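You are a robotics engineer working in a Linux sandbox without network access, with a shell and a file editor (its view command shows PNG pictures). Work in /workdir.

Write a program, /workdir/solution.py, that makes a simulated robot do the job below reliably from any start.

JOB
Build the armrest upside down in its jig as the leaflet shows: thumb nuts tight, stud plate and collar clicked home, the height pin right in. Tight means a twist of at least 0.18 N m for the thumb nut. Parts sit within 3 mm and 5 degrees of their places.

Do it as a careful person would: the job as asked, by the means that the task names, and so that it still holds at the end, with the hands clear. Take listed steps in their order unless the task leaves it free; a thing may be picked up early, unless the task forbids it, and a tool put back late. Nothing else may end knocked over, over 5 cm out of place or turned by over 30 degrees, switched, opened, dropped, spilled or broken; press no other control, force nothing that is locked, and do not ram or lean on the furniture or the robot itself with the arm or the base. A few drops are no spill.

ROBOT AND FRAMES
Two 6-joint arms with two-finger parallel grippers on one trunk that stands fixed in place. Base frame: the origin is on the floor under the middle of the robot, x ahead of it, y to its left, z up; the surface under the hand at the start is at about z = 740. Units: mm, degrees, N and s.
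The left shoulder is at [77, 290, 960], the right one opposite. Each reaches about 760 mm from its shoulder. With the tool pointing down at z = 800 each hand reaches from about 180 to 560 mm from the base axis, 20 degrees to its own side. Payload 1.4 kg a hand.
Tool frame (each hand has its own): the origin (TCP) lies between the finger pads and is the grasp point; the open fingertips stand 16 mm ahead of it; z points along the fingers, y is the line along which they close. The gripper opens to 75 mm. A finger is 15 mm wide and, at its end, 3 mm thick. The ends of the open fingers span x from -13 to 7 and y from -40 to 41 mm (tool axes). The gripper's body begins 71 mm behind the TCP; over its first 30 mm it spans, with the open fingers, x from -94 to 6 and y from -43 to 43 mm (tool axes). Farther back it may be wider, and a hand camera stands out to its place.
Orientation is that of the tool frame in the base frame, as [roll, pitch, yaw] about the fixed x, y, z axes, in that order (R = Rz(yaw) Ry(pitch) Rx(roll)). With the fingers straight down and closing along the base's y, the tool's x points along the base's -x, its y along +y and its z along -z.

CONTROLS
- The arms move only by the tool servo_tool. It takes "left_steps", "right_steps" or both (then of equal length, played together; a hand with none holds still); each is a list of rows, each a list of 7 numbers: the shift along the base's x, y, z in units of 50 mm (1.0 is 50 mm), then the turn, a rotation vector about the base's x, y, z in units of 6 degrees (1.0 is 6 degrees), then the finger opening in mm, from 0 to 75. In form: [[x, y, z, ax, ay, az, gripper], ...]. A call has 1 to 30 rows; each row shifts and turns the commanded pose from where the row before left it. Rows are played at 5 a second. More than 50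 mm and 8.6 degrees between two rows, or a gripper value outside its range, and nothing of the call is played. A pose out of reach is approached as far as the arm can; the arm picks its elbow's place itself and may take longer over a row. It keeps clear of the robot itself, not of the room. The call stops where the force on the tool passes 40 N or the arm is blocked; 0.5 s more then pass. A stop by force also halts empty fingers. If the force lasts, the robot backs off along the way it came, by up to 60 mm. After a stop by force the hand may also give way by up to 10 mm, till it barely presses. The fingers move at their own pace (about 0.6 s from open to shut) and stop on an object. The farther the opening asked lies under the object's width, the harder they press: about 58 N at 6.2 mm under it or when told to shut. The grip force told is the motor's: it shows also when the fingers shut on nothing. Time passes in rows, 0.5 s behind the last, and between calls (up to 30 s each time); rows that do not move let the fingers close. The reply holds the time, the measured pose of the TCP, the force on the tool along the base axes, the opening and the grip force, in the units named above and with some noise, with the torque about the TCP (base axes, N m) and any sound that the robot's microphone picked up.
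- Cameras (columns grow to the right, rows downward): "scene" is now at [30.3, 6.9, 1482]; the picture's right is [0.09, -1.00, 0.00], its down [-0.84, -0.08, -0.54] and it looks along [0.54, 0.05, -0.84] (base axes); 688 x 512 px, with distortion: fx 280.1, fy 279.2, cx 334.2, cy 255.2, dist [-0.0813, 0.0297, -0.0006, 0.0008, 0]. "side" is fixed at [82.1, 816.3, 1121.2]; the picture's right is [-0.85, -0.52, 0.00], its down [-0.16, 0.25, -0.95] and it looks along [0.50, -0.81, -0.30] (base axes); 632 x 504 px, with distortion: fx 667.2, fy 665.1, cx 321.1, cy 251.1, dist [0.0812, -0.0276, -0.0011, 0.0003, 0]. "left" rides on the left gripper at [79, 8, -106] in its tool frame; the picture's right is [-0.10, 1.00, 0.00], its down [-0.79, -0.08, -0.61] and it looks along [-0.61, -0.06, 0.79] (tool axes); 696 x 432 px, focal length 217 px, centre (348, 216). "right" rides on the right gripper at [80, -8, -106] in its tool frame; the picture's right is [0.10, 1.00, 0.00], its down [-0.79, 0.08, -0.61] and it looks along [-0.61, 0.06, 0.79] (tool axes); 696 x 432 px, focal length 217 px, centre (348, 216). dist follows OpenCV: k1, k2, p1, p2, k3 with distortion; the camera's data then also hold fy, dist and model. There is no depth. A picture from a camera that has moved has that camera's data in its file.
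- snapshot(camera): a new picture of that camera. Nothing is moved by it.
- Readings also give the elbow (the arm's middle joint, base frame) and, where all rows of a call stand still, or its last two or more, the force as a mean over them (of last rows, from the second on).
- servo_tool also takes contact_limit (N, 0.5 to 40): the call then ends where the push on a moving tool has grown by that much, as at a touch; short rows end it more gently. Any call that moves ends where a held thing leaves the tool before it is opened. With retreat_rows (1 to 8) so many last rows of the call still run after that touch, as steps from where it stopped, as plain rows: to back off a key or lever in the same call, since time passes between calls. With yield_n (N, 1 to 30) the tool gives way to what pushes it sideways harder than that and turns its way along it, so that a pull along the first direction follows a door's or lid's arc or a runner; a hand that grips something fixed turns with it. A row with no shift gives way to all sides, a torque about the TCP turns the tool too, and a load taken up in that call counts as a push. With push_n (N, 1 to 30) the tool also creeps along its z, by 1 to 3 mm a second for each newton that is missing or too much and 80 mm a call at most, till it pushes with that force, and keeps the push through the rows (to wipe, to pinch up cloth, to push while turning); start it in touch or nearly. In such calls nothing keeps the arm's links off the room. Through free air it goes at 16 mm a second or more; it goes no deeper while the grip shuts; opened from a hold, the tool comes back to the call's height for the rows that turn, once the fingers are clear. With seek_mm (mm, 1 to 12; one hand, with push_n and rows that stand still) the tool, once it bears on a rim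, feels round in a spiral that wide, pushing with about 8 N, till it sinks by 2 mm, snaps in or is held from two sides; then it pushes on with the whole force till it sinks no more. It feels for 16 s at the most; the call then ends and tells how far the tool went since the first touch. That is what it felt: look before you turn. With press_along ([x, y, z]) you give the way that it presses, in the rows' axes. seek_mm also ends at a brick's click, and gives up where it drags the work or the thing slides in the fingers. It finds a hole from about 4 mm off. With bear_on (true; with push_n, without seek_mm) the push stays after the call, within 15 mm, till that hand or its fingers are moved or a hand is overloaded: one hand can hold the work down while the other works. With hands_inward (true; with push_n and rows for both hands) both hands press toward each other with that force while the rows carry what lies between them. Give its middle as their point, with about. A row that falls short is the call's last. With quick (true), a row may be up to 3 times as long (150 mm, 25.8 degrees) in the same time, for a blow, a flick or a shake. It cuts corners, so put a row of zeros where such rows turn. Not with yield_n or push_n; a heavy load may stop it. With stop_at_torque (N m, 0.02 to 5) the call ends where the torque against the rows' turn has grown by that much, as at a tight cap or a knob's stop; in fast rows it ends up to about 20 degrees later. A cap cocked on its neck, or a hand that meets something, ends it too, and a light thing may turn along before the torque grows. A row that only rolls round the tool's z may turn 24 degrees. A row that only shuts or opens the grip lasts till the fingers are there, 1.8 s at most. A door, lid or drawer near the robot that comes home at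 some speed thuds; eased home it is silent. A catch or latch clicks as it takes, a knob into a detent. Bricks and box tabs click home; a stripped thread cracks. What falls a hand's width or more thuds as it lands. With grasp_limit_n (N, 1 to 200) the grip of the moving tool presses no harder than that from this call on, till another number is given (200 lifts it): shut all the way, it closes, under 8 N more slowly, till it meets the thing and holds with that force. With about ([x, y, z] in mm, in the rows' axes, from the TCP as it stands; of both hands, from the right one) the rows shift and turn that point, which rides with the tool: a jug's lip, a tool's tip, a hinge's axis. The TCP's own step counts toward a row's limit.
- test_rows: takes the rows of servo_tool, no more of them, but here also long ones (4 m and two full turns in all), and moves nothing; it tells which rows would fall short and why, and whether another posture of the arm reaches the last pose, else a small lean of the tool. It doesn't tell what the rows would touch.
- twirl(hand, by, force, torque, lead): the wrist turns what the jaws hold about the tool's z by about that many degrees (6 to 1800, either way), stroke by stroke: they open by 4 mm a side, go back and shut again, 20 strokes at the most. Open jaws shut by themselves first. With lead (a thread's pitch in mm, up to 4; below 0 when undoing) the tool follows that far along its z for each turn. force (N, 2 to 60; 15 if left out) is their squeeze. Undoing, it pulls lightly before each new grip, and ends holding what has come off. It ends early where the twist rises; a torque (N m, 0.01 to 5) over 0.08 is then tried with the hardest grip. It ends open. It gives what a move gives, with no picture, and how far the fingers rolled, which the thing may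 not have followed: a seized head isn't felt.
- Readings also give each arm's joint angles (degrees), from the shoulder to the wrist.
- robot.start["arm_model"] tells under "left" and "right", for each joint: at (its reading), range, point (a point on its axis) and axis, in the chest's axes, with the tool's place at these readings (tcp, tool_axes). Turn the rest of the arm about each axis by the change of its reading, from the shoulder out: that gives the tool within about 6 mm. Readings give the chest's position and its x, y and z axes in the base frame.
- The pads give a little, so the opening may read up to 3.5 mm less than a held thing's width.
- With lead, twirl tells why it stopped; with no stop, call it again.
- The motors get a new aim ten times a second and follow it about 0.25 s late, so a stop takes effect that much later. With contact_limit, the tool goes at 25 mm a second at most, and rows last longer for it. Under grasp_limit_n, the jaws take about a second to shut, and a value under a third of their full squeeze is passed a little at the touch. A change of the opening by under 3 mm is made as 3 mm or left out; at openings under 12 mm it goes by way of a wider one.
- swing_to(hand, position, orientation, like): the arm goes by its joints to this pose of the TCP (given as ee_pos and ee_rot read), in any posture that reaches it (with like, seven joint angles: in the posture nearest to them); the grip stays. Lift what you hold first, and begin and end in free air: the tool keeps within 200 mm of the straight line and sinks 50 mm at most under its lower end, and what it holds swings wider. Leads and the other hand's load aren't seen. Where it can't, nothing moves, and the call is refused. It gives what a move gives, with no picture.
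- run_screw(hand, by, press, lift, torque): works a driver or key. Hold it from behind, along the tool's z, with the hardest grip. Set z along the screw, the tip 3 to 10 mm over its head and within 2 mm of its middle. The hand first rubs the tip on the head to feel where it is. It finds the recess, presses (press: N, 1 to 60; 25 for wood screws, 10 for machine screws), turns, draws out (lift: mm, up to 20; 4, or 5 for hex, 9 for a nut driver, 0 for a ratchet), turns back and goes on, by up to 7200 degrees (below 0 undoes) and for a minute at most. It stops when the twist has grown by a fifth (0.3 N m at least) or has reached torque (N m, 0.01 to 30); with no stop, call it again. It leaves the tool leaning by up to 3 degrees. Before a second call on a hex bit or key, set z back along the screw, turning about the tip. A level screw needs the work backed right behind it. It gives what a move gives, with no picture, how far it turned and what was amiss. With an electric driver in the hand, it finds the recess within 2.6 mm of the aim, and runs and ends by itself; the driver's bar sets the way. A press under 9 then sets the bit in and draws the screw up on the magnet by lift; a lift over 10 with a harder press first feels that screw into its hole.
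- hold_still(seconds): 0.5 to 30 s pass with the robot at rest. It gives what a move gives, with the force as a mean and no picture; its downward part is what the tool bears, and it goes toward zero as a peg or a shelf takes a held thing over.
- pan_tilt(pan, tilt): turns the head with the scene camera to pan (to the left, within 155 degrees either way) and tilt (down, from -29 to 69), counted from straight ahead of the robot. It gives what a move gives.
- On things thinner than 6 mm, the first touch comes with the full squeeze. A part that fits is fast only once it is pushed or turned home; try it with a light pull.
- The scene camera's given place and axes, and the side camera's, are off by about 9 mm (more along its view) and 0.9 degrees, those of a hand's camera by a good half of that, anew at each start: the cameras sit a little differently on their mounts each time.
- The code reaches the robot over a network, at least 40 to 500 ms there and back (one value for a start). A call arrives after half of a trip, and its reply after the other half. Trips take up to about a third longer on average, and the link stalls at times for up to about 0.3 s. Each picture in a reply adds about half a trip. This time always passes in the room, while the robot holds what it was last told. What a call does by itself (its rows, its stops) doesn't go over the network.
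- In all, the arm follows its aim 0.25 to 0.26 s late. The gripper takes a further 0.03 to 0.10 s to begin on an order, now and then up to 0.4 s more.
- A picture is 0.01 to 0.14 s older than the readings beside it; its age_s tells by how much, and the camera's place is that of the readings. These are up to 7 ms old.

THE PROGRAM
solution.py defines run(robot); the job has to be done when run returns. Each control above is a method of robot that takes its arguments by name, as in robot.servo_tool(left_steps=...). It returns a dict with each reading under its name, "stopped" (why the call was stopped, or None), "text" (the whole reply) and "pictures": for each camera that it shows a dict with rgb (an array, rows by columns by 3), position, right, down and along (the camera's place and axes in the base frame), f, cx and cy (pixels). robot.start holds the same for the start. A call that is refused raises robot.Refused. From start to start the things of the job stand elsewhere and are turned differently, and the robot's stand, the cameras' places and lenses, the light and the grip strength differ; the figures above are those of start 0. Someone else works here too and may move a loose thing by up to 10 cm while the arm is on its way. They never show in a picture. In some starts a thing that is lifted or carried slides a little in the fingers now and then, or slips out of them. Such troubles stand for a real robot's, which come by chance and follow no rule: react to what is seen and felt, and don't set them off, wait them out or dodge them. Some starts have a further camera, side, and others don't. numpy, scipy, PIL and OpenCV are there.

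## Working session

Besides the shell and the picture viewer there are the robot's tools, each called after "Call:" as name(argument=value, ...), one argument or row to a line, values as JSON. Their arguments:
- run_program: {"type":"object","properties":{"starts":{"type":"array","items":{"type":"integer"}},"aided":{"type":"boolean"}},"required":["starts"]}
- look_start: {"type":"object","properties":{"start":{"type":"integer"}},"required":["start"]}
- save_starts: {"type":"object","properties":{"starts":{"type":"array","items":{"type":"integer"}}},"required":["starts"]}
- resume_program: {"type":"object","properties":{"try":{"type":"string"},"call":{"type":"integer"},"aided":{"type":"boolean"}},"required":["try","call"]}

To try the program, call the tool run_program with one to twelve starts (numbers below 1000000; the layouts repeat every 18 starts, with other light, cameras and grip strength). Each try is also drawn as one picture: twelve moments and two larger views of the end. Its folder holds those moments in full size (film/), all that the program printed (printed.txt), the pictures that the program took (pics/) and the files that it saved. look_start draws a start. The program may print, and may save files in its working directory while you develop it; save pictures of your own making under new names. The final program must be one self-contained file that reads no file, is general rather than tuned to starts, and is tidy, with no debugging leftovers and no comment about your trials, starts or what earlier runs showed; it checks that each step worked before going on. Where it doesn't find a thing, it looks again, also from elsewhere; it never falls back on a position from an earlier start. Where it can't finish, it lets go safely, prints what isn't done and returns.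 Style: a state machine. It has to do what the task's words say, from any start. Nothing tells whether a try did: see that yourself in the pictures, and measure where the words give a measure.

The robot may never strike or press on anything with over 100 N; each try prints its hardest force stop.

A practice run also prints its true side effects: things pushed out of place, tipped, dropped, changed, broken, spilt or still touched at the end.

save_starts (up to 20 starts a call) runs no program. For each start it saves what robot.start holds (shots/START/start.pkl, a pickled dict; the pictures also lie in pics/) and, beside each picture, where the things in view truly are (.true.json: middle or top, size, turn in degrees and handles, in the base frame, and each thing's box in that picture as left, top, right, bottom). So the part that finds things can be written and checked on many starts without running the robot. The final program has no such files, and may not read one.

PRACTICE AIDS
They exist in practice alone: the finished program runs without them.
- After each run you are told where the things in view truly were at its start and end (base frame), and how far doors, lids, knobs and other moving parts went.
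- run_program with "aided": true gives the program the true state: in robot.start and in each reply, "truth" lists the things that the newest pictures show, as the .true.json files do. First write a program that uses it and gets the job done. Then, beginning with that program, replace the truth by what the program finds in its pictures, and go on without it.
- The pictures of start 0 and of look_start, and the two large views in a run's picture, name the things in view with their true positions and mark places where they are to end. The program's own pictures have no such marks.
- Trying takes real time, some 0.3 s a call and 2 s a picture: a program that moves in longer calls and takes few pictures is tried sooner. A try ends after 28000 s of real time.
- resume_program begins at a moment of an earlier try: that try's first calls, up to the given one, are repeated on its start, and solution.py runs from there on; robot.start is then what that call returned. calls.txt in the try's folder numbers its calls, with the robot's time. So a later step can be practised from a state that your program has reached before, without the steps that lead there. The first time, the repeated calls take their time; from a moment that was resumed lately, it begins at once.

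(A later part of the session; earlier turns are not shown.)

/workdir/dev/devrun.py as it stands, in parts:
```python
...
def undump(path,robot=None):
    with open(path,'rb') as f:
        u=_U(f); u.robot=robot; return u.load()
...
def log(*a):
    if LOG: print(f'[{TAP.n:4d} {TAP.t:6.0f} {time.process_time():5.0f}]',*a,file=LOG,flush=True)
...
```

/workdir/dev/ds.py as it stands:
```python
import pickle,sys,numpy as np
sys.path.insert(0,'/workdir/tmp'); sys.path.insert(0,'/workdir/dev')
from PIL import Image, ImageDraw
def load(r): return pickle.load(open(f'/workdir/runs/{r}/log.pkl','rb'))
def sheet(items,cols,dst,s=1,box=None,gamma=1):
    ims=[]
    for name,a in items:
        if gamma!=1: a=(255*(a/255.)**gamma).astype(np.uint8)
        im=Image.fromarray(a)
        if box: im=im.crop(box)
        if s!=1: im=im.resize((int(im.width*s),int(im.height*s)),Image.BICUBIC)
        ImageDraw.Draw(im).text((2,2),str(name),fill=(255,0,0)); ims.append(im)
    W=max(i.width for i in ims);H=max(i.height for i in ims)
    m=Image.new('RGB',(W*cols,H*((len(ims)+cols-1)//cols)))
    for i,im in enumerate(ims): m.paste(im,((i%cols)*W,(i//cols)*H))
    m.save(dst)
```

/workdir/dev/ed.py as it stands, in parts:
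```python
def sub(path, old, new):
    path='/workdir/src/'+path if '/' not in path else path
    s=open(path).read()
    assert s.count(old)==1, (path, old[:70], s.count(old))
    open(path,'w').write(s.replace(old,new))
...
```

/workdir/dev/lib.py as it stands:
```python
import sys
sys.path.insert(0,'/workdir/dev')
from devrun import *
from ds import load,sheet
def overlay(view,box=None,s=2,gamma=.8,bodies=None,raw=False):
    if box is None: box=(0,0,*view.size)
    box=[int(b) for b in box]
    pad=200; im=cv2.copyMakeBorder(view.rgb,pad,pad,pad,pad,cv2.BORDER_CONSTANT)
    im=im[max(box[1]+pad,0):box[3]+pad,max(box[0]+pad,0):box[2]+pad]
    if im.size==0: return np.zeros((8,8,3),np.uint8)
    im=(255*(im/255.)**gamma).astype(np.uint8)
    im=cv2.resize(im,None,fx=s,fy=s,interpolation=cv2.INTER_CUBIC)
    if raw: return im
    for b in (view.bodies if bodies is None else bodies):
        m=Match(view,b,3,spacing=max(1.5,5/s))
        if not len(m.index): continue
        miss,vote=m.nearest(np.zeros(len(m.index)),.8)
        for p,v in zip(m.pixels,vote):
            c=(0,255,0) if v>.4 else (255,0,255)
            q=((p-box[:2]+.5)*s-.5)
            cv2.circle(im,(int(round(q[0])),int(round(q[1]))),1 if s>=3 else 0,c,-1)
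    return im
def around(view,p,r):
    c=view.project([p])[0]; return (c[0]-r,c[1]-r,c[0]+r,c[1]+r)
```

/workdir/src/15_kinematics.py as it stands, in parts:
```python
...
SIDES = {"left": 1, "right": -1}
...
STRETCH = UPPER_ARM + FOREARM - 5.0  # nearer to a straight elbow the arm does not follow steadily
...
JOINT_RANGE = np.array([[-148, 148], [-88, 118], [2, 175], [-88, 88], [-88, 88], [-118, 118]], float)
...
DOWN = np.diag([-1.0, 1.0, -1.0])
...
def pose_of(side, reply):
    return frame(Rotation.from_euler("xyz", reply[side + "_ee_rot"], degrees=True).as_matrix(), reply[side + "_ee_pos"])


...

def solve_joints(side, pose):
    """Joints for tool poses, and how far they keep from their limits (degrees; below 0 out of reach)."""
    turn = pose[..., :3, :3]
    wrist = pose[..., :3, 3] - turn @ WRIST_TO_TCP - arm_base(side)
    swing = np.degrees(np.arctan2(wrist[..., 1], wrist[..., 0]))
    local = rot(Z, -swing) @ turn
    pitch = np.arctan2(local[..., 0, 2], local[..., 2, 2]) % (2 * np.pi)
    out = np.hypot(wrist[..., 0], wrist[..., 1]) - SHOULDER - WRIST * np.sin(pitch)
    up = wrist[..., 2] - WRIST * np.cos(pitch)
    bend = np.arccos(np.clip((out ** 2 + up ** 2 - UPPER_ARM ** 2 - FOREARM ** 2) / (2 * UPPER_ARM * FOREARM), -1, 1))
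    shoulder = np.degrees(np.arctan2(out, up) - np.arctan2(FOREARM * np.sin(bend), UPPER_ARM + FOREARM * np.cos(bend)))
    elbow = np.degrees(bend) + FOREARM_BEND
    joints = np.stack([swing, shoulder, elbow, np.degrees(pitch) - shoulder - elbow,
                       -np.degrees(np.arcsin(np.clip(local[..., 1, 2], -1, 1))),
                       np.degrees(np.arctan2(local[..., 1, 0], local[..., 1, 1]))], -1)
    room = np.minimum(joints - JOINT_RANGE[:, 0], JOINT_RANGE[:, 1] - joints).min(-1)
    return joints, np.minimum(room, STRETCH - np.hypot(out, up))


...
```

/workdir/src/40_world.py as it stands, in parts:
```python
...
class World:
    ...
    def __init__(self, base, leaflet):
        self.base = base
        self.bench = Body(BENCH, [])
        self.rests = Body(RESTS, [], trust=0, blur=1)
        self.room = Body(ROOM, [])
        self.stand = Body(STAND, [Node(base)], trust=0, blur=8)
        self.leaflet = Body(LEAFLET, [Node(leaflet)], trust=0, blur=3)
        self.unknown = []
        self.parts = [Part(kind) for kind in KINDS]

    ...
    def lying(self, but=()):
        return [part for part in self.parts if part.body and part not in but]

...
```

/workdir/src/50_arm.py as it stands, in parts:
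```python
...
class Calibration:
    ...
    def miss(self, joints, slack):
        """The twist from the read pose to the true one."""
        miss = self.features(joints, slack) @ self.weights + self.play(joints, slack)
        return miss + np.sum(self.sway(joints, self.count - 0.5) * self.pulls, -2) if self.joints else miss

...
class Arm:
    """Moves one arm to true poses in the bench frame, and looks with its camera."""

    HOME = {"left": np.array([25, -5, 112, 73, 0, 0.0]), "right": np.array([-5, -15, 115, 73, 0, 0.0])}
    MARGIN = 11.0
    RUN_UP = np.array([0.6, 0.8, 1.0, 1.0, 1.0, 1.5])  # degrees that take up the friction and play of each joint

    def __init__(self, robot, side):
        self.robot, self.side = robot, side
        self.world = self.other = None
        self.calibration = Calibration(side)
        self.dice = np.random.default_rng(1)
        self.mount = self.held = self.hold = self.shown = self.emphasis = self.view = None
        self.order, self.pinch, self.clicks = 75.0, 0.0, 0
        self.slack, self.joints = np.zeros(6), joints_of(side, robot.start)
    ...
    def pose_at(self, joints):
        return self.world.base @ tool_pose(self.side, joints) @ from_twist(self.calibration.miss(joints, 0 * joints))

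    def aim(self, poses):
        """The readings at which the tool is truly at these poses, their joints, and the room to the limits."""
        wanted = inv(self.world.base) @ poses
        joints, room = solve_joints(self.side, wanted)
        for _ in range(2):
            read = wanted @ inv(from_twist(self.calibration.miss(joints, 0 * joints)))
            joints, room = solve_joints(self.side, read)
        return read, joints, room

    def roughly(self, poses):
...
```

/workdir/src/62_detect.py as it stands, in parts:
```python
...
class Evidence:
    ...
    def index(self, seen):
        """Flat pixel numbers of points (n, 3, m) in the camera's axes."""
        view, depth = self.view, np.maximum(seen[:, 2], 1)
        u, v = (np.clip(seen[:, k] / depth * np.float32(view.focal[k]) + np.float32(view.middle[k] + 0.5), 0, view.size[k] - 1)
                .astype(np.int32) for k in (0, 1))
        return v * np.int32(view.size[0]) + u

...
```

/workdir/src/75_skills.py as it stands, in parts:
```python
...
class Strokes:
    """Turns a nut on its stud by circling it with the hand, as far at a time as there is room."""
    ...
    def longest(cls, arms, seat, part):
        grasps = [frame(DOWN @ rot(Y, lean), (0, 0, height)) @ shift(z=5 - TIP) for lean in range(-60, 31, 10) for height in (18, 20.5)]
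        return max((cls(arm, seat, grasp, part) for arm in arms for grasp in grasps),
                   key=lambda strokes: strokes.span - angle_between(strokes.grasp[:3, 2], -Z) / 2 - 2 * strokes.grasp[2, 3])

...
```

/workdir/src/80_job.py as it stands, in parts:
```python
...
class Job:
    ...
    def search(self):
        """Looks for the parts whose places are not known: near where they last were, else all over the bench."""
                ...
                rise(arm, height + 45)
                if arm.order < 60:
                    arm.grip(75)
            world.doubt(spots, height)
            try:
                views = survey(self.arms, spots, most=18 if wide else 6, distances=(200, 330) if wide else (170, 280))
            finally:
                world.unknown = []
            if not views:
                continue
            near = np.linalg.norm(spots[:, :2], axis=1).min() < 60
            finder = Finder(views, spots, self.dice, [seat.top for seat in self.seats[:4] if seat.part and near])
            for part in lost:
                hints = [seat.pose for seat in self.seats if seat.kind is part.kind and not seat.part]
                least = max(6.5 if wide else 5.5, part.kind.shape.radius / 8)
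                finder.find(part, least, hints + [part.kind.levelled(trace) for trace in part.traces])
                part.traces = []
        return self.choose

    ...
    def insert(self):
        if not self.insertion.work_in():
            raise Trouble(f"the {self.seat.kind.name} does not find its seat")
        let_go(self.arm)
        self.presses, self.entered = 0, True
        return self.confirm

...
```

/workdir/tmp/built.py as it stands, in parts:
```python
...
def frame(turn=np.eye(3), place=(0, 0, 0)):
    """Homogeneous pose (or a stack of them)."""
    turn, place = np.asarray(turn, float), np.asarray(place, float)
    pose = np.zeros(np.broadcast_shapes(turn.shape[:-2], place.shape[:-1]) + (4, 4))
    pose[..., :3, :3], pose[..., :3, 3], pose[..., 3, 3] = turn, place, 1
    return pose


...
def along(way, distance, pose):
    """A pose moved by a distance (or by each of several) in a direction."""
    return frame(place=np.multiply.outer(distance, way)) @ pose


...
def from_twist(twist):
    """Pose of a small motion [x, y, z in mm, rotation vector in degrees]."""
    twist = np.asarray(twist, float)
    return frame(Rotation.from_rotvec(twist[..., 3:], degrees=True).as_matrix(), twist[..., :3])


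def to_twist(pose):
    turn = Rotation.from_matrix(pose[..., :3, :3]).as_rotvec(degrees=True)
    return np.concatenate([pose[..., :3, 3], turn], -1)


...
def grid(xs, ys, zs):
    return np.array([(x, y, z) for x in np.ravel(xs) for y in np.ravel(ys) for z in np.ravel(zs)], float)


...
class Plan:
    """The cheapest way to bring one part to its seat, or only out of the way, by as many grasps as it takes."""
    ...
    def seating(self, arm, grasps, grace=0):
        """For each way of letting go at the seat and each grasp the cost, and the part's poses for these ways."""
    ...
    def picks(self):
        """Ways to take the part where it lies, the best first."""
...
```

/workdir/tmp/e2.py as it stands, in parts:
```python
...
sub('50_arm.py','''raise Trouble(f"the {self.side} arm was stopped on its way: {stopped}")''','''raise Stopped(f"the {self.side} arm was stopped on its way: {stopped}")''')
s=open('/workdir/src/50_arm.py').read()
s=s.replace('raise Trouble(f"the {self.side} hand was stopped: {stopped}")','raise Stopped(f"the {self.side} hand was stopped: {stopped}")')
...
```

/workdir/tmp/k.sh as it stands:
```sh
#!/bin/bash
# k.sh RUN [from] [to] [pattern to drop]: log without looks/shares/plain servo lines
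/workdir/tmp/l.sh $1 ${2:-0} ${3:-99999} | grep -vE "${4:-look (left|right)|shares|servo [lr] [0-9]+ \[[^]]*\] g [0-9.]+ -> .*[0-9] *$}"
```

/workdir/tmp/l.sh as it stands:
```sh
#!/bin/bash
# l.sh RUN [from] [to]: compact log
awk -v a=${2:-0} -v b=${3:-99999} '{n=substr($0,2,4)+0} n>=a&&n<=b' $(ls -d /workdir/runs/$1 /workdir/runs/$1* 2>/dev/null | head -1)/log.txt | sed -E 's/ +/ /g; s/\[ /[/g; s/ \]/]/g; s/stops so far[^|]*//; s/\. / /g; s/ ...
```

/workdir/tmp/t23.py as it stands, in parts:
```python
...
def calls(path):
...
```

```bash
cd /workdir && cat > tmp/t25.py <<'E'
import sys; sys.path.insert(0,'/workdir/dev')
from lib import *
import glob
for run in sorted(glob.glob('runs/03[579]_start*')):
    f=sorted(glob.glob(run+'/cp/*_choose.pkl'))
    if not f: continue
    job,name=undump(f[len(f)*2//3])
    for arm in job.arms:
        s=SIDES[arm.side]
        out=[]
        for q in ([-s*22,64,36,75,0,0],[-s*22,58,49,79,0,0],[-s*10,30,110,30,0,0]):
            q=np.array(q,float)
            true=inv(job.world.base)@arm.pose_at(q)
            out.append((solve_joints(arm.side,true)[0]-q).round(1))
        w=arm.calibration.weights
        print(run[5:],arm.side[0],'zero',(w[6:12]*[0.6,1.3,1.3,2.3,1.5,2.5]).round(1),'flex',(w[12:18]*0.8).round(1),'sum pitch',[round(o[1:4].sum(),1) for o in out])
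E
timeout 300 python tmp/t25.py
```

```text
035_start23 l zero [-0.4 -0.3  0.3 -1.1 -1.   0.9] flex [ 0.  -0.3 -0.3 -0.3 -0.4  0.1] sum pitch [np.float64(-0.5), np.float64(-0.7), np.float64(-0.6)]
035_start23 r zero [-0.4 -0.4  0.6 -1.3 -1.  -1.7] flex [-0.  -0.3  0.1 -0.5 -0.5  0.3] sum pitch [np.float64(-1.2), np.float64(-1.3), np.float64(-1.3)]
035_start33 l zero [-0.1 -0.1  0.3  2.7 -0.1  2.9] flex [-0.  -0.4  0.1 -0.5 -0.3 -0. ] sum pitch [np.float64(2.6), np.float64(2.5), np.float64(2.5)]
035_start33 r zero [-0.1 -0.3  0.6  3.6  0.9  1. ] flex [-0.  -0.3 -0.1 -0.6 -0.2 -0. ] sum pitch [np.float64(3.6), np.float64(3.4), np.float64(3.5)]
035_start35 l zero [ 1.1  0.3 -0.4  1.3  1.9 -3.1] flex [-0.  -0.1 -0.3 -0.4 -0.3  0.4] sum pitch [np.float64(1.3), np.float64(1.2), np.float64(1.3)]
035_start35 r zero [ 0.6 -0.2  0.2 -2.3 -0.5 -2. ] flex [ 0.  -0.2  0.2 -0.8 -0.4 -0.2] sum pitch [np.float64(-1.9), np.float64(-2.2), np.float64(-2.1)]
035_start38 l zero [-0.4 -0.5  0.1  0.1 -0.8  1. ] flex [-0.  -0.6 -0.1 -0.5 -0.3 -0.2] sum pitch [np.float64(-0.3), np.float64(-0.4), np.float64(-0.4)]
035_start38 r zero [-0.4 -0.   0.4  0.6 -0.1  1. ] flex [-0.  -0.4  0.1 -0.4 -0.3 -0.5] sum pitch [np.float64(0.7), np.float64(0.7), np.float64(0.6)]
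035_start42 l zero [ 0.4 -0.1  0.3 -1.6  0.8 -1.1] flex [ 0.  -0.6  0.2 -0.1 -0.3  0.1] sum pitch [np.float64(-2.0), np.float64(-2.0), np.float64(-2.2)]
035_start42 r zero [ 0.3 -0.1  0.7  0.8  1.3 -0.2] flex [ 0.  -0.5  0.2 -0.5 -0.4 -0.2] sum pitch [np.float64(1.1), np.float64(0.9), np.float64(1.0)]
035_start44 l zero [-0.1 -0.3  0.2  0.9  1.   1.4] flex [-0.  -0.4  0.  -0.4 -0.5  0. ] sum pitch [np.float64(1.0), np.float64(0.8), np.float64(0.7)]
035_start44 r zero [-0.3 -0.1 -0.1 -2.   2.  -4.1] flex [-0.  -0.3  0.4 -0.8 -0.3 -0.4] sum pitch [np.float64(-2.2), np.float64(-2.3), np.float64(-2.3)]
037_start19 l zero [-0.1 -0.7  0.9  2.9 -0.9 -4.8] flex [ 0.  -0.5  0.1 -0.7 -0.7  0.8] sum pitch [np.float64(3.2), np.float64(3.0), np.float64(3.1)]
037_start19 r zero [-0.1  0.1 -0.4  1.8 -1.4 -1.3] flex [ 0.  -0.3 -0.  -0.6 -0.5  0.1] sum pitch [np.float64(1.9), np.float64(1.7), np.float64(1.7)]
037_start21 l zero [ 0.1 -0.4  0.2 -5.   1.9 -1.1] flex [-0.  -0.3 -0.4 -0.4 -0.5 -0.2] sum pitch [np.float64(-5.1), np.float64(-5.3), np.float64(-5.1)]
037_start21 r zero [ 0.1 -0.  -0.2 -0.5  1.1 -1.9] flex [ 0.  -0.3  0.1 -0.4 -0.4  0.3] sum pitch [np.float64(-0.3), np.float64(-0.5), np.float64(-0.2)]
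037_start22 l zero [ 0.5 -0.2  0.4  2.3  1.5  2.2] flex [-0.  -0.6  0.2 -0.6  0.2  0.2] sum pitch [np.float64(2.6), np.float64(2.4), np.float64(2.3)]
037_start22 r zero [-0.3 -0.2  0.7 -0.4 -0.9 -0.7] flex [ 0.  -0.3 -0.  -0.6 -0.6 -0.1] sum pitch [np.float64(-0.3), np.float64(-0.5), np.float64(-0.6)]
037_start25 l zero [-0.1  0.2 -0.3  0.3 -2.   4.7] flex [-0.  -0.3 -0.  -0.6 -0.3  0. ] sum pitch [np.float64(0.8), np.float64(0.6), np.float64(0.5)]
037_start25 r zero [ 0.7 -0.1 -0.1  3.7  1.4 -2.4] flex [ 0.  -0.6  0.2 -0.7 -0.3  0.1] sum pitch [np.float64(3.5), np.float64(3.3), np.float64(3.3)]
037_start27 l zero [ 0.2 -0.1  0.3  2.1  0.4 -2.7] flex [-0.  -0.5 -0.  -0.5 -0.2  0. ] sum pitch [np.float64(2.8), np.float64(2.6), np.float64(2.3)]
037_start27 r zero [-0.3 -0.   0.  -1.3 -2.6  1. ] flex [ 0.  -0.3  0.4 -0.6 -0.3  0.5] sum pitch [np.float64(-1.3), np.float64(-1.3), np.float64(-1.6)]
037_start28 l zero [ 0.4 -0.2  0.3  1.2 -0.5  0.1] flex [ 0.  -0.5  0.2 -0.4 -0.2 -0.3] sum pitch [np.float64(1.1), np.float64(1.1), np.float64(1.1)]
037_start28 r zero [-0.1 -0.3  0.1 -2.7 -2.6 -3.5] flex [-0.  -0.4  0.  -0.6 -0.5  0. ] sum pitch [np.float64(-2.3), np.float64(-2.6), np.float64(-2.8)]
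039_start29 l zero [-0.3  0.1 -0.5 -2.7  0.7  0.7] flex [ 0.  -0.4 -0.  -0.5 -0.3 -0.2] sum pitch [np.float64(-3.1), np.float64(-3.3), np.float64(-3.4)]
039_start29 r zero [-0.6 -0.1  0.3  0.7 -2.6  2.7] flex [ 0.  -0.4 -0.  -0.6 -0.3 -0. ] sum pitch [np.float64(1.1), np.float64(1.0), np.float64(0.9)]
039_start30 l zero [ 0.   0.3 -0.   4.5 -1.5 -2.7] flex [ 0.  -0.1 -0.2 -0.6 -0.6  0.3] sum pitch [np.float64(3.8), np.float64(3.6), np.float64(3.5)]
039_start30 r zero [-0.2  0.1  0.1 -0.6 -1.2 -6.2] flex [-0.  -0.4  0.3 -0.5 -0.3 -0.1] sum pitch [np.float64(-0.4), np.float64(-0.5), np.float64(-0.5)]
039_start32 l zero [ 0.  -0.3  0.1  1.9 -0.7  3.2] flex [-0.  -0.6  0.2 -0.4 -0.3  0.2] sum pitch [np.float64(1.5), np.float64(1.5), np.float64(1.4)]
039_start32 r zero [ 0.3  0.3 -0.1  5.6  2.8 -2.3] flex [-0.  -0.6  0.8 -1.1 -0.3  0.1] sum pitch [np.float64(5.0), np.float64(4.7), np.float64(4.9)]
039_start34 l zero [ 0.2  0.1  0.5  0.1 -0.1 -2.6] flex [ 0.  -0.2  0.1 -0.4  0.1  0.8] sum pitch [np.float64(0.5), np.float64(0.4), np.float64(0.3)]
039_start34 r zero [-0.4 -0.1  0.2 -0.1 -2.5  0.7] flex [ 0.  -0.3  0.1 -0.4 -0.3  0.3] sum pitch [np.float64(0.3), np.float64(0.1), np.float64(0.0)]
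039_start36 l zero [ 0.4 -0.1 -0.   1.9 -0.8  1.4] flex [-0.  -0.3  0.1 -0.7 -0.5 -0.2] sum pitch [np.float64(1.7), np.float64(1.6), np.float64(1.4)]
039_start36 r zero [ 0.1 -0.1  0.4  2.7 -0.6 -3.3] flex [ 0.  -0.3 -0.1 -0.1 -0.3 -0.2] sum pitch [np.float64(3.7), np.float64(3.5), np.float64(3.2)]
039_start37 l zero [ 0.1 -0.6  1.1  2.6 -0.8 -4.7] flex [-0.  -0.6  0.2 -0.7 -0.1  0.1] sum pitch [np.float64(3.7), np.float64(3.5), np.float64(3.4)]
039_start37 r zero [-0.4  0.  -0.7  2.1 -1.4 -1.2] flex [-0.  -0.5 -0.  -0.5 -0.6  0.1] sum pitch [np.float64(1.8), np.float64(1.7), np.float64(1.7)]
039_start43 l zero [-0.7  0.  -0.1  0.2 -2.   4.5] flex [ 0.  -0.5  0.  -0.5 -0.3  0.2] sum pitch [np.float64(0.3), np.float64(0.1), np.float64(0.2)]
039_start43 r zero [ 0.  -0.  -0.   3.6  1.3 -2.6] flex [-0.  -0.5  0.2 -1.  -0.5 -0.3] sum pitch [np.float64(3.8), np.float64(3.5), np.float64(3.7)]
```

```bash
cd /workdir && W=230 tmp/k.sh 039_start32 762 846 | cut -c1-230
```

```text
[763 1639 185] hold [0.38 -0.14 -0.51 -0.05 -0.1 -0] bias [0.04 -0.07 -0 -0.15 -0.05 0] False
[765 1642 185] == STATE deliver thumb nut
[767 1647 186] steer [-4.74 -1.84 -1.92] [0.17 0.2 0.36]
[767 1647 186] == STATE insert thumb nut
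[772 1670 190] both 0.69 0.67 129 0.75 [-0.17 0.76 1.2 0.24 0.09 0]
[772 1670 190] both 0.69 0.68 132 0.77 [-0.29 0.95 1.39 0.44 0.23 0]
[772 1670 190] both 0.69 0.67 135 0.77 [-0.44 0.89 1.34 0.17 0.98 0]
[772 1670 190] both 0.69 0.66 129 0.75 [-0.4 0.84 1.32 -0.04 0.8 -0]
[772 1670 190] SECOND [-0.17 0.76 1.2 0.24 0.09 0]
[775 1676 190] steer [7.75 3.23 0.63] [-2.19 -1.02 -0.31]
[776 1678 190] servo r 10 [-7.24 -2.66 -1.04 -0.98 2.28 -0.34] g 0.0 -> [555.9 -35.4 858.9] F [2.4 2 -1.2] T [0.07 -0.04 0.01] gap 23.9 58.8 | stopped in row 5 (right hand): the force on the tool passed its limit at 40 N (the read
[776 1678 190] TROUBLE the right hand was stopped: stopped in row 5 (right hand): the force on the tool passed its limit at 40 N (the readings are from after the stop); the commanded pose is now the measured one 
[776 1678 190] == STATE recover thumb nut
[776 1678 190] == STATE lay thumb nut
[776 1678 192] lay 5.3343118010962565 [-160 -225 0 0 0 40]
[778 1685 192] steer [5.1 0.39 6.06] [0.16 -0.32 0.19]
[781 1688 193] steer [-7.79 -1.26 -2.45] [0.77 0.43 0.02]
[783 1690 193] steer [-1.19 -0 -1.39] [0.2 0.04 0]
[784 1693 193] servo r 8 [0 0 0 0 0 0] g 0.0 {'push_n': 2} -> [347.7 -221.8 767.4] F [-1 -0.4 5.1] T [-0.02 0 0.02] gap 23.9 58.4 
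[788 1697 194] laid 0.77 [-161.71 -225.81 0 -0 -0 39.96] [([508.0, 66.0, 822.0], -148.0, 0), ([346.0, -225.0, 752.0], -180.0, 0)]
[788 1697 194] == STATE choose thumb nut
[788 1697 195] == STATE pick thumb nut
[788 1697 195] pick cost 1.2387590380189797
[788 1697 195] take thumb nut grasp [-0 0 26 0 180 0] skew 0
[788 1697 195] reach thumb nut right open 44.0 way [-0 0 1] 40.0
[791 1703 195] steer [0.02 -1.49 1.76] [0.13 -0.03 0.32]
[793 1705 195] steer [-0.87 -0.89 1.05] [0.15 0.11 0.17]
[795 1709 195] steer [-0.13 0.69 1.42] [0.28 -0.09 -0.07]
[797 1712 196] at [-0.22 -0.28 -0.21]
[799 1714 196] hold [0.57 -0.12 0.54 -0.03 0.45 -0] bias [0.06 -0.02 -0.01 -0.09 -0.17 -0] False
[801 1716 196] == STATE deliver thumb nut
[803 1722 197] steer [-1.65 -2.07 -1.34] [-0.19 -0.02 0.38]
[803 1722 197] == STATE insert thumb nut
[807 1739 199] both 0.7 0.7 132 0.78 [-0.08 -0.1 0.12 -0.01 0.1 -0]
[807 1739 199] both 0.7 0.69 132 0.78 [-0.22 -0.1 0.17 -0.09 0.34 0]
[807 1739 199] both 0.7 0.68 132 0.78 [-0.28 -0.16 0.16 -0.14 0.44 -0]
[807 1739 199] both 0.7 0.69 132 0.76 [-0.22 -0.18 0.16 -0.31 0.36 -0]
[807 1739 199] SECOND [-0.08 -0.1 0.12 -0.01 0.1 -0]
[810 1745 199] steer [8.35 3.31 -2.86] [-1.92 -0.76 -0.15]
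[812 1749 199] steer [11.6 5.73 -3.23] [-2.68 -1.22 -0.42]
[814 1753 200] steer [5.28 2.23 -1.37] [-1.29 -0.41 -0.55]
[816 1757 200] LOOK right FAILED
[816 1757 200] lack [-1.17 9.21 8.29 2.35 -0.1 -0] [([489.0, 66.0, 827.0], -147.0, 18), ([500.0, -66.0, 831.0], 125.0, 2)]
[818 1761 200] servo r 11 [-19.38 -6.3 -0.91 -1.84 4.05 -0.04] g 0.0 -> [510.3 -54.9 858.9] F [1.8 0.9 -3.6] T [0.33 -0.76 0.02] gap 24.3 59.8 right hand out of reach, approached as far as the arm can: row 2 (row 2: joint 4 at its
[819 1762 200] servo r 10 [2.75 0.07 -2.18 0.21 -0.3 0.32] g 0.0 -> [507.9 -54.7 862.1] F [-5.7 -3.2 -2.9] T [0.33 -0.79 0.02] gap 24.3 58.8 right hand out of reach, approached as far as the arm can: row 1 (row 1: joint 4 at its e
[820 1762 201] steer [-2.46 0.78 7.28] [0.4 -0.37 0.68]
[822 1767 201] lack [-7.64 20.93 6.56 4.3 2.6 0] [([508.0, 65.0, 822.0], -148.0, 0), ([488.0, -73.0, 828.0], 126.0, 5)]
[826 1782 205] servo l 17 [19.62 -277.41 -167.73 -14.13 -8.55 -26.87] g 35.0 -> [404.8 163.3 938.9] F [-0.9 0.3 0.5] T [-0.05 0.03 -0.01] gap 35.3 0.0 left hand out of reach, approached as far as the arm can: row 2 (row 2: the arm
[830 1795 205] both 0.7 0.7 114 0.72 [-0.34 0.19 0.24 0.27 0.51 -0]
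[830 1795 206] both 0.7 0.72 117 0.74 [-0.5 0.21 0.35 -0.09 0.81 0]
[830 1795 206] both 0.7 0.7 117 0.72 [-0.53 -0.05 0.27 -0.57 1.16 -0]
[830 1795 206] both 0.7 0.71 111 0.75 [-0.48 -0.1 0.29 -1.05 1.12 -0]
[830 1795 206] SECOND [-0.5 0.21 0.35 -0.09 0.81 0]
[833 1802 206] steer [-24.94 -10.39 5.75] [5.97 2.2 -0.19]
[835 1806 206] lack [-0.64 0.75 6.73 0.42 -0.14 0] [([507.0, 65.0, 822.0], -148.0, 1), ([507.0, -67.0, 828.0], 127.0, 1)]
[836 1810 206] servo r 7 [0 0 0 0 0 0] g 0.0 {'push_n': 5.0} -> [509.7 -57.8 847.3] F [5.5 2.7 6.8] T [-0.46 0.25 -0.03] gap 24.3 58.9 
[837 1812 206] servo r 9 [-3 -1.71 0.41 2.3 2.53 -34.84] g 0.0 {'push_n': 4, 'stop_at_torque': 0.4} -> [506.6 -58.5 848.7] F [-4 -1.5 2.6] T [-0.09 0.18 0.09] gap 24.3 59.3 
[838 1812 207] lack [-0.15 0.58 7.17 0.07 -0.77 -0] [([507.0, 65.0, 822.0], -148.0, 1), ([506.0, -67.0, 828.0], 92.0, 1)]
[839 1816 207] servo r 8 [0 0 0 0 0 0] g 0.0 {'push_n': 1} -> [506.7 -58.4 848.8] F [-3 -1.3 3.1] T [-0.01 0.15 0.03] gap 24.3 59.2 
[841 1819 207] == STATE confirm thumb nut
[842 1819 207] confirm thumb nut 0.78 [0.55 0.51 6.93 0.21 -0.63 -0] [([508.0, 65.0, 822.0], -148.0, 0), ([508.0, -67.0, 828.0], 92.0, 0)]
[842 1819 207] == STATE tighten thumb nut
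[842 1819 208] strokes right 385.0 105.0 [-8.43 0 25.07 0 130 0]
[842 1819 208] reach thumb nut right open 35.0 way [0.17 -0.38 0.91] 30.0
[844 1828 208] TROUBLE the right arm fell short 
[844 1828 208] == STATE recover thumb nut
[845 1828 208] == STATE choose thumb nut
[845 1828 208] == STATE confirm thumb nut
[846 1828 209] confirm thumb nut 0.9 [-0.35 0.14 6.12 0.26 -0.26 -0] [([508.0, 65.0, 822.0], -148.0, 0), ([508.0, -67.0, 828.0], 92.0, 0)]
[846 1828 209] == STATE tighten thumb nut
[846 1828 209] strokes right 385.0 105.0 [-8.43 0 25.07 0 130 0]
[846 1828 210] reach thumb nut right open 35.0 way [0 0 1] 25.0
```

```bash
cd /workdir && cat > tmp/t24.py <<'E'
import sys,glob; sys.path.insert(0,'dev'); sys.path.insert(0,'tmp')
from lib import *
from t23 import calls
import re
for path in sorted(glob.glob('runs/03[4-9]*/raw.txt')):
    rows=[]
    for n,k,kw,r in calls(path):
        if k!='servo_tool': continue
        for s in SIDES:
            if s+'_steps' not in kw or s+'_ee_pos' not in r: continue
            q,room=solve_joints(s,pose_of(s,r))
            ax=rot(Z,q[0])@Y
            t=np.array(r[s+'_torque'])@ax
            m=re.search(r'joint (\d) at its end',r['text'])
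            if (q[3]>72 and q[2]<75 and t<-0.25 and 'push_n' not in kw) or m:
                rows.append('%d%s %.0f:%.1f T%.2f%s'%(n,s[0],q[2],q[3],t,' J'+m[1] if m else ''))
    print(path.split('/')[1],len(rows),' | '.join(rows[:9]))
E
timeout 500 python tmp/t24.py
```

```text
034_start18 4 865r 46:83.1 T-0.29 | 866r 51:83.5 T-0.34 | 867r 51:83.8 T-0.28 J4 | 869r 51:83.8 T-0.34
035_start23 0 
035_start33 0 
035_start35 0 
035_start38 0 
035_start42 0 
035_start44 0 
036_start42 0 
037_start19 0 
037_start21 0 
037_start22 0 
037_start25 0 
037_start27 0 
037_start28 0 
038_start23 0 
039_start29 0 
039_start30 34 885l 37:80.2 T-0.32 | 886l 36:80.4 T-0.56 | 888l 39:81.0 T-0.45 J4 | 889l 40:81.2 T-0.47 | 891l 40:80.9 T-0.52 | 892l 41:81.1 T-0.42 | 893l 40:81.1 T-0.41 | 894l 40:81.4 T-0.48 | 895l 43:81.6 T-0.37 J4
039_start31 0 
039_start32 39 774r 33:74.3 T-0.32 | 808r 33:73.7 T-0.25 | 809r 34:74.3 T-0.42 | 811r 32:74.2 T-0.64 | 813r 35:74.8 T-0.77 | 815r 38:76.1 T-0.41 | 817r 32:73.5 T-1.08 | 818r 36:76.2 T-0.83 J4 | 819r 37:76.5 T-0.86 J4
039_start34 0 
039_start36 0 
039_start37 0 
039_start43 3 744r 46:83.0 T-0.32 | 745r 47:83.2 T-0.36 | 747r 48:83.1 T-0.33
```

```bash
cd /workdir && cat > tmp/t25.py <<'E'
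import sys; sys.path.insert(0,'/workdir/dev'); sys.path.insert(0,'/workdir/tmp')
from lib import *
import glob
from t23 import calls
for run,side,ns in (('039_start32','right',(774,813,817,819,844,854,882,892)),('039_start30','left',(885,886,888,891,895)),('039_start43','right',(744,745,747)),('034_start18','right',(865,867,869))):
    f=[p for p in sorted(glob.glob(f'runs/{run}/cp/*.pkl')) if int(p.split('/')[-1][:4])>=ns[-1]][0]
    job,name=undump(f)
    arm=[a for a in job.arms if a.side==side][0]
    w=arm.calibration.weights
    print(run,'base',to_twist(inv(job.world.base)).round(1),'shift',(w[:3]*[9,9,3]).round(1),'turn',(w[3:6]*[.2,.2,1]).round(1),'other',(arm.other.calibration.weights[:3]*[9,9,3]).round(1))
    truth=None
    for n,k,kw,r in calls(f'runs/{run}/raw.txt'):
        if n in ns:
            q=solve_joints(side,pose_of(side,r))[0]
            true=inv(job.world.base)@arm.pose_at(q)
            print('  ',n,q.round(1),solve_joints(side,true)[0].round(1),'true-read',(true[:3,3]-pose_of(side,r)[:3,3]).round(1))
    print('  ',[l for l in open(f'runs/{run}/log.txt') if 'confirm arm pad' in l][-1][-120:])
E
timeout 300 python tmp/t25.py
```

```text
039_start32 base [499.1   7.1 740.    0.    0.    0.2] shift [10.8 13.3  1.3] turn [ 0.3 -0.7  0.4] other [-2.3  2.8  0. ]
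   774 [22.9 65.2 32.9 74.3 -2.6 65.3] [24.2 71.2 22.1 84.   0.3 63.7] true-read [-14.8  -3.6  -7.7]
   813 [22.7 64.5 34.9 74.8 -3.5 69.9] [24.  70.3 24.5 84.2 -0.6 68.4] true-read [-14.5  -3.   -7.2]
   817 [22.5 66.  31.6 73.5 -3.6 70.3] [23.8 72.6 19.6 83.8 -0.7 68.7] true-read [-15.3  -2.8  -8.9]
   819 [23.  62.5 37.  76.5 -3.  71.5] [24.4 68.2 26.9 85.8 -0.  70. ] true-read [-13.7  -3.   -6.1]
   844 [  13.8   64.5   36.    75.6  -51.7 -103.6] [  15.3   67.7   31.1   80.6  -48.8 -104.4] true-read [ -9.9   4.7 -12. ]
   854 [ 15.1  60.1  44.7  78.  -53.  -99.5] [  16.6   63.7   38.7   83.4  -50.2 -100.2] true-read [-7.2  4.5 -8.3]
   882 [  15.    66.2   39.3   76.3  -51.9 -102.2] [  16.5   69.4   34.    81.4  -49.  -103. ] true-read [-9.6  4.2 -9.7]
   892 [  13.7   57.6   48.8   79.1  -51.1 -103. ] [  15.3   61.4   42.3   84.9  -48.4 -103.8] true-read [-6.6  4.9 -7.1]
   [  91    206    50] confirm arm pad 0.73 [ 0.29  0.26 -0.49  0.15 -0.13 -0.01] [([507.0, -1.0, 765.0], -90.0, 0)]

039_start30 base [511.2  55.  740.    0.    0.   -0.8] shift [19.5  2.9  1.1] turn [ 0.2 -0.8 -1.4] other [2.3 5.5 1.3]
   885 [ -23.7   51.8   37.1   80.2   11.1 -111.3] [ -22.9   64.3   13.8   95.9    8.8 -111.6] true-read [  4.5  13.5 -10.2]
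   886 [ -24.2   52.8   36.4   80.4   10.8 -111.5] [ -23.3   65.    13.8   95.8    8.4 -111.9] true-read [  4.6  13.7 -10. ]
   888 [ -24.    51.6   38.7   81.    10.8 -111.6] [ -23.1   64.9   13.8   97.6    8.4 -111.9] true-read [ 4.4 14.  -9.7]
   891 [ -23.7   51.7   39.6   80.9   10.9 -111.6] [ -22.9   65.5   13.8   98.     8.4 -112. ] true-read [ 4.3 14.1 -9.4]
   895 [ -23.3   48.6   43.1   81.6   10.9 -110.7] [ -22.4   58.    26.3   94.     8.4 -111.1] true-read [ 4.  14.3 -9.1]
   [  86    175    49] confirm arm pad 0.66 [-0.33  0.97 -1.19  0.93 -0.12  0.07] [([508.0, 50.0, 765.0], 90.0, 0)]

039_start43 base [500.8 -57.6 740.    0.    0.   -0.2] shift [ 5.8 -0.6 -0. ] turn [-0.1 -0.5  0.4] other [ -6.9 -12.1   1.5]
   744 [   6.2   61.1   45.9   83.   -50.2 -107.4] [   6.2   62.8   43.2   87.1  -48.1 -110.2] true-read [-5.7 -5.4 -4.5]
   745 [   6.4   60.5   47.5   83.2  -50.3 -107.4] [   6.4   62.2   44.9   87.2  -48.2 -110.2] true-read [-5.6 -5.4 -4.2]
   747 [   7.2   60.3   48.4   83.1  -50.6 -106.2] [   7.2   61.9   45.9   87.1  -48.5 -109. ] true-read [-5.6 -5.6 -4.1]
   [  85    159    43] confirm arm pad 0.7 [ 0.48 -0.77 -0.79 -0.43 -0.17 -0.03] [([508.0, -51.0, 765.0], 90.0, 0)]

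034_start18 base [500.8  46.2 740.    0.    0.    0.3] shift [ 7.2 -2.8  0.2] turn [-0.  -0.6  0.4] other [ 0.4 -5.5  0.9]
   865 [ 16.2  73.2  45.8  83.1 -29.2  44. ] [ 15.6  75.   42.   87.6 -28.4  40.2] true-read [-2.9 -8.6  3.6]
   867 [ 15.8  71.9  50.7  83.8 -29.2  44.5] [ 15.2  73.4  47.4  88.  -28.4  40.8] true-read [-2.5 -8.6  4.4]
   869 [ 16.7  72.   50.8  83.8 -29.7  45. ] [ 16.1  73.5  47.6  88.  -28.9  41.3] true-read [-2.4 -8.7  4.3]Traceback (most recent call last):
  File "/workdir/tmp/t25.py", line 17, in <module>
    print('  ',[l for l in open(f'runs/{run}/log.txt') if 'confirm arm pad' in l][-1][-120:])
               ~~~~~~~~~~~~~~~~~~~~~~~~~~~~~~~~~~~~~~~~~~~~~~~~~~~~~~~~~~~~~~~~~~^^^^
IndexError: list index out of range
```

```bash
cd /workdir && cat > tmp/t25.py <<'E'
import sys; sys.path.insert(0,'/workdir/dev'); sys.path.insert(0,'/workdir/tmp')
from lib import *
import glob,re
from t23 import calls
res=[]
for run in sorted(glob.glob('runs/03[579]_start*')):
    L=[l for l in open(run+'/log.txt') if 'confirm arm pad' in l and '[([' in l]
    if not L: continue
    c=np.array(eval(L[-1][L[-1].index('[(['):])[0][0]); c[2]=740
    out=[]
    for f in (sorted(glob.glob(run+'/cp/*_choose.pkl'))[0],sorted(glob.glob(run+'/cp/*_choose.pkl'))[-2]):
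        job,name=undump(f)
        b=inv(job.world.base); err=c-b[:3,3]
        d=[]
        for arm in job.arms:
            s=SIDES[arm.side]
            poses=frame(DOWN,grid((300,400,500),s*np.array([0,150,300]),(800,900)))
            q=solve_joints(arm.side,poses)[0]
            d.append((b@arm.pose_at(q)-poses)[:,:3,3].mean(0))
        out.append((err,d))
    res.append(np.r_[err[:2],np.mean(out[0][1],0)[:2],np.mean(d,0)[:2]])
    print(run[5:],'base err',err[:2].round(1),'true-read L',(d[0]+err).round(1),'R',(d[1]+err).round(1))
res=np.array(res); print(res[:,:2].mean(0),res[:,:2].std(0),(res[:,:2]+res[:,2:4]).mean(0),(res[:,:2]+res[:,2:4]).std(0),(res[:,:2]+res[:,4:]).mean(0),(res[:,:2]+res[:,4:]).std(0))
for run,side,ns,c in (('039_start32','right',(774,813,817,819,844,854,882,892),(507.5,-1)),('039_start30','left',(885,886,888,891,895),(508,50)),('039_start43','right',(744,745,747),(508,-51)),('034_start18','right',(865,867,869),(508,50))):
    f=[p for p in sorted(glob.glob(f'runs/{run}/cp/*.pkl')) if int(p.split('/')[-1][:4])>=ns[-1]][0]
    job,name=undump(f)
    arm=[a for a in job.arms if a.side==side][0]
    b=inv(job.world.base); b[:2,3]=c
    for n,k,kw,r in calls(f'runs/{run}/raw.txt'):
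        if n in ns:
            q=solve_joints(side,pose_of(side,r))[0]
            true=b@arm.pose_at(q)
            print('  ',n,q.round(1),solve_joints(side,true)[0].round(1),'true-read',(true[:3,3]-pose_of(side,r)[:3,3]).round(1))
E
timeout 500 python tmp/t25.py
```

```text
035_start23 base err [-0.6  6. ] true-read L [-4.9  2.2 -1.2] R [-8.7 -2.3 -0.6]
035_start33 base err [ 8.8 -0.8] true-read L [-2.8  9.3 -2. ] R [-3.9 -7.8 -0.3]
035_start35 base err [-10.  -16.5] true-read L [-15.7   5.2   0.2] R [-8.2 -1.6 -2.1]
035_start38 base err [2.3 5.6] true-read L [-2.6  4.5 -0.6] R [-7.3 -3.9 -2.3]
035_start42 base err [-3.5 -7. ] true-read L [-7.4 -0.6 -0.7] R [-2.8 -6.7 -1.3]
035_start44 base err [-18.3  20.4] true-read L [-3.7  7.3 -1.4] R [-8.9  2.9 -2.6]
037_start19 base err [16.   2.1] true-read L [-3.6  7.6  1.7] R [-5.  -5.8 -1. ]
037_start21 base err [-4.7  0.4] true-read L [-6.7 -2.   0.2] R [-6.8 -1.4 -1.2]
037_start22 base err [-7.8 -5.8] true-read L [-3.9  8.1 -0.7] R [-5.4 -3.2 -1.6]
037_start25 base err [ 10.9 -15.4] true-read L [-7.7  2.6 -2.9] R [-3.3 -8.5 -2. ]
037_start27 base err [7.3 0.2] true-read L [-3.5  7.1 -1.9] R [-7.4 -1.2 -1.1]
037_start28 base err [-11.2  -2.7] true-read L [-9.   3.8 -0.9] R [-6.5 -2.1 -0. ]
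039_start29 base err [3.4 6.6] true-read L [-6.9 -1.1 -1.7] R [-3.9 -6.3 -1.4]
039_start30 base err [-3.2 -5. ] true-read L [-2.1 11.6 -1. ] R [-7.9 -2.3 -1.6]
039_start32 base err [ 7.9 -8.1] true-read L [-7.   4.8 -1.5] R [ -3.9 -12.9  -0.9]
039_start34 base err [-5.2 -0.2] true-read L [-5.7  4.1 -2. ] R [-5.2 -4.  -1.7]
039_start36 base err [ -0.7 -12.7] true-read L [-6.   4.3 -1.1] R [ -3.  -10.   -0.7]
039_start37 base err [-3.9  0.9] true-read L [-3.7  7.7 -0.5] R [-6.6 -6.3 -0.9]
039_start43 base err [7.2 6.6] true-read L [-5.2  2.7 -1.6] R [-5.  -7.6 -1.5]
[-0.3  -1.33] [8.41 8.57] [-5.77 -0.19] [1.73 2.69] [-5.73 -0.04] [1.74 2.68]
   774 [22.9 65.2 32.9 74.3 -2.6 65.3] [23.  75.4 13.8 88.1  0.3 62.5] true-read [ -6.4 -11.7  -7.7]
   813 [22.7 64.5 34.9 74.8 -3.5 69.9] [22.8 75.7 13.8 89.6 -0.6 67.2] true-read [ -6.1 -11.   -7.2]
   817 [22.5 66.  31.6 73.5 -3.6 70.3] [22.6 75.6 13.8 86.6 -0.8 67.6] true-read [ -6.9 -10.9  -8.9]
   819 [23.  62.5 37.  76.5 -3.  71.5] [23.2 74.7 13.8 92.4 -0.  68.8] true-read [ -5.3 -11.1  -6.1]
   844 [  13.8   64.5   36.    75.6  -51.7 -103.6] [  14.2   76.4   13.8   90.5  -48.7 -106.1] true-read [ -1.5  -3.4 -12. ]
   854 [ 15.1  60.1  44.7  78.  -53.  -99.5] [  15.4   68.5   29.4   89.3  -50.1 -102. ] true-read [ 1.2 -3.6 -8.3]
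   882 [  15.    66.2   39.3   76.3  -51.9 -102.2] [  15.4   76.5   19.8   89.8  -48.9 -104.7] true-read [-1.2 -3.9 -9.7]
   892 [  13.7   57.6   48.8   79.1  -51.1 -103. ] [  14.1   65.4   34.6   89.9  -48.2 -105.5] true-read [ 1.8 -3.2 -7.1]
   885 [ -23.7   51.8   37.1   80.2   11.1 -111.3] [ -23.5   64.3   13.8   95.9    8.7 -112.3] true-read [  1.4   8.5 -10.2]
   886 [ -24.2   52.8   36.4   80.4   10.8 -111.5] [ -24.    64.9   13.8   95.8    8.3 -112.6] true-read [  1.4   8.7 -10. ]
   888 [ -24.    51.6   38.7   81.    10.8 -111.6] [ -23.8   64.9   13.8   97.5    8.3 -112.6] true-read [ 1.2  9.  -9.7]
   891 [ -23.7   51.7   39.6   80.9   10.9 -111.6] [ -23.5   63.6   17.5   96.1    8.4 -112.6] true-read [ 1.1  9.1 -9.4]
   895 [ -23.3   48.6   43.1   81.6   10.9 -110.7] [ -23.1   57.    28.3   93.     8.4 -111.7] true-read [ 0.9  9.3 -9.1]
   744 [   6.2   61.1   45.9   83.   -50.2 -107.4] [   6.9   66.2   36.4   89.7  -48.2 -109.3] true-read [ 1.5  1.2 -4.5]
   745 [   6.4   60.5   47.5   83.2  -50.3 -107.4] [   7.1   65.4   38.6   89.6  -48.3 -109.3] true-read [ 1.5  1.2 -4.2]
   747 [   7.2   60.3   48.4   83.1  -50.6 -106.2] [   7.9   65.    39.8   89.4  -48.6 -108.1] true-read [ 1.6  1.  -4.1]
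   865 [ 16.2  73.2  45.8  83.1 -29.2  44. ] [ 15.8  79.1  33.7  91.7 -28.5  40.4] true-read [ 4.2 -4.8  3.6]
   867 [ 15.8  71.9  50.7  83.8 -29.2  44.5] [ 15.4  76.7  40.8  91.3 -28.5  41. ] true-read [ 4.7 -4.8  4.4]
   869 [ 16.7  72.   50.8  83.8 -29.7  45. ] [ 16.3  76.7  41.   91.3 -29.   41.5] true-read [ 4.7 -4.9  4.3]
```

```bash
cd /workdir && cat > tmp/e1.py <<'E'
import sys; sys.path.insert(0,'dev')
from ed import *
sub('src/15_kinematics.py','''    room = np.minimum(joints - JOINT_RANGE[:, 0], JOINT_RANGE[:, 1] - joints).min(-1)
    return joints, np.minimum(room, STRETCH - np.hypot(out, up))
''','''    return joints, np.minimum(joint_room(joints), STRETCH - np.hypot(out, up))
''')
sub('src/15_kinematics.py','''def solve_joints(side, pose):''','''def joint_room(joints):
    return np.minimum(joints - JOINT_RANGE[:, 0], JOINT_RANGE[:, 1] - joints).min(-1)


def solve_joints(side, pose):''')
sub('src/50_arm.py','''        """The readings at which the tool is truly at these poses, their joints, and the room to the limits."""
        wanted = inv(self.world.base) @ poses
        joints, room = solve_joints(self.side, wanted)
        for _ in range(2):
            read = wanted @ inv(from_twist(self.calibration.miss(joints, 0 * joints)))
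            joints, room = solve_joints(self.side, read)
        return read, joints, room
''','''        """The readings at which the tool is truly at these poses, their joints, and the room to the motors' and the links' stops."""
        wanted = inv(self.world.base) @ poses
        joints = links = solve_joints(self.side, along(self.world.base_error, -1, wanted))[0]
        for _ in range(2):
            read = wanted @ inv(from_twist(self.calibration.miss(joints, 0 * joints)))
            joints, room = solve_joints(self.side, read)
        return read, joints, np.minimum(room, joint_room(links) + 1)

    def base_error(self):
        """How far the bench seems shifted (base axes), given that the readings are right on average but for some sag."""
        reads = frame(DOWN, grid((300, 400, 500), SIDES[self.side] * np.array([0, 150, 300]), (800, 900)))
        seen = inv(self.world.base) @ self.pose_at(solve_joints(self.side, reads)[0])
        return ((seen - reads)[:, :3, 3].mean(0) + self.SAG * X) * [1, 1, 0]
''')
sub('src/50_arm.py','''    MARGIN = 11.0
''','''    MARGIN = 11.0
    SAG = 5.8  # mm by which a hand hangs back toward the robot
''')
sub('src/40_world.py','''        self.base = base
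''','''        self.base, self.base_error = base, np.zeros(3)
''')
sub('src/80_job.py','''            if not views:
                continue
            near''','''            if not views:
                continue
            world.base_error = np.mean([arm.base_error() for arm in self.arms], 0)
            near''')
E
python tmp/e1.py && echo "World.base_error=np.zeros(3)" >> dev/devrun.py && cat tmp/full.py && cat > tmp/t26.py <<'E'
import sys; sys.path.insert(0,'/workdir/dev')
from lib import *
import glob
job,name=undump(glob.glob(sys.argv[1])[0])
job.world.base_error=np.mean([a.base_error() for a in job.arms],0); print(job.world.base_error)
for arm in job.arms:
    print(arm.aim(arm.pose_at(np.array([[22.7,64.5,34.9,74.8,-3.5,69.9],[13.7,57.6,48.8,79.1,-51.1,-103.]])*[-SIDES[arm.side],1,1,1,1,1]))[1:])
seat=job.seat
for part in [p for p in job.world.lying() if p.kind is seat.kind and not p.seated]:
    plan=Plan(job.world,job.arms,part,seat)
    for p in plan.picks()[:3]: print(' pick',round(p.cost,1),p.arm.side,to_twist(p.grasp.poses[0]),plan.seating(p.arm,p.grasp)[0].min())
    s=Strokes.longest(job.arms,seat,part); print(s.arm.side,s.first,s.span,to_twist(s.grasp))
E
timeout 200 python tmp/t26.py 'runs/039_start32/cp/0751_pick*'
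```

```text
import sys; sys.path.insert(0,'/workdir/dev')
from devrun import *
def run(robot):
    robot=begin(robot)
    job=Job(robot)
    job.run(job.locate)
[-7.15  4.13  0.  ]
(array([[ -22.7,   64.5,   34.9,   74.8,   -3.5,   69.9],
       [ -13.7,   57.6,   48.8,   79.1,  -51.1, -103. ]]), array([3.76, 6.85]))
(array([[  22.7 ,   64.55,   34.8 ,   74.86,   -3.52,   69.92],
       [  13.7 ,   57.66,   48.68,   79.21,  -51.13, -103.03]]), array([-0.93, -2.62]))
 pick 1.4 right [   1.91    0.     25.83   -0.   -170.     -0.  ] 0.468888970491662
 pick 1.4 right [  -1.91   -0.     25.83 -179.32   -0.    -15.69] 0.4688889704916621
 pick 1.4 right [  0.   0.  26. 180.   0.  -0.] 0.507845858827058
right 380.0 100.0 [ -8.43   0.    25.07   0.   130.     0.  ]
```

```bash
cd /workdir && cp tmp/full.py solution.py && df -h /workdir | tail -1 && du -sh runs && free -m
```

```text
/dev/vda        252G   24G   59G  29% /
22G	runs
               total        used        free      shared  buff/cache   available
Mem:            3984         373        2999          13         855        3611
Swap:              0           0           0
```

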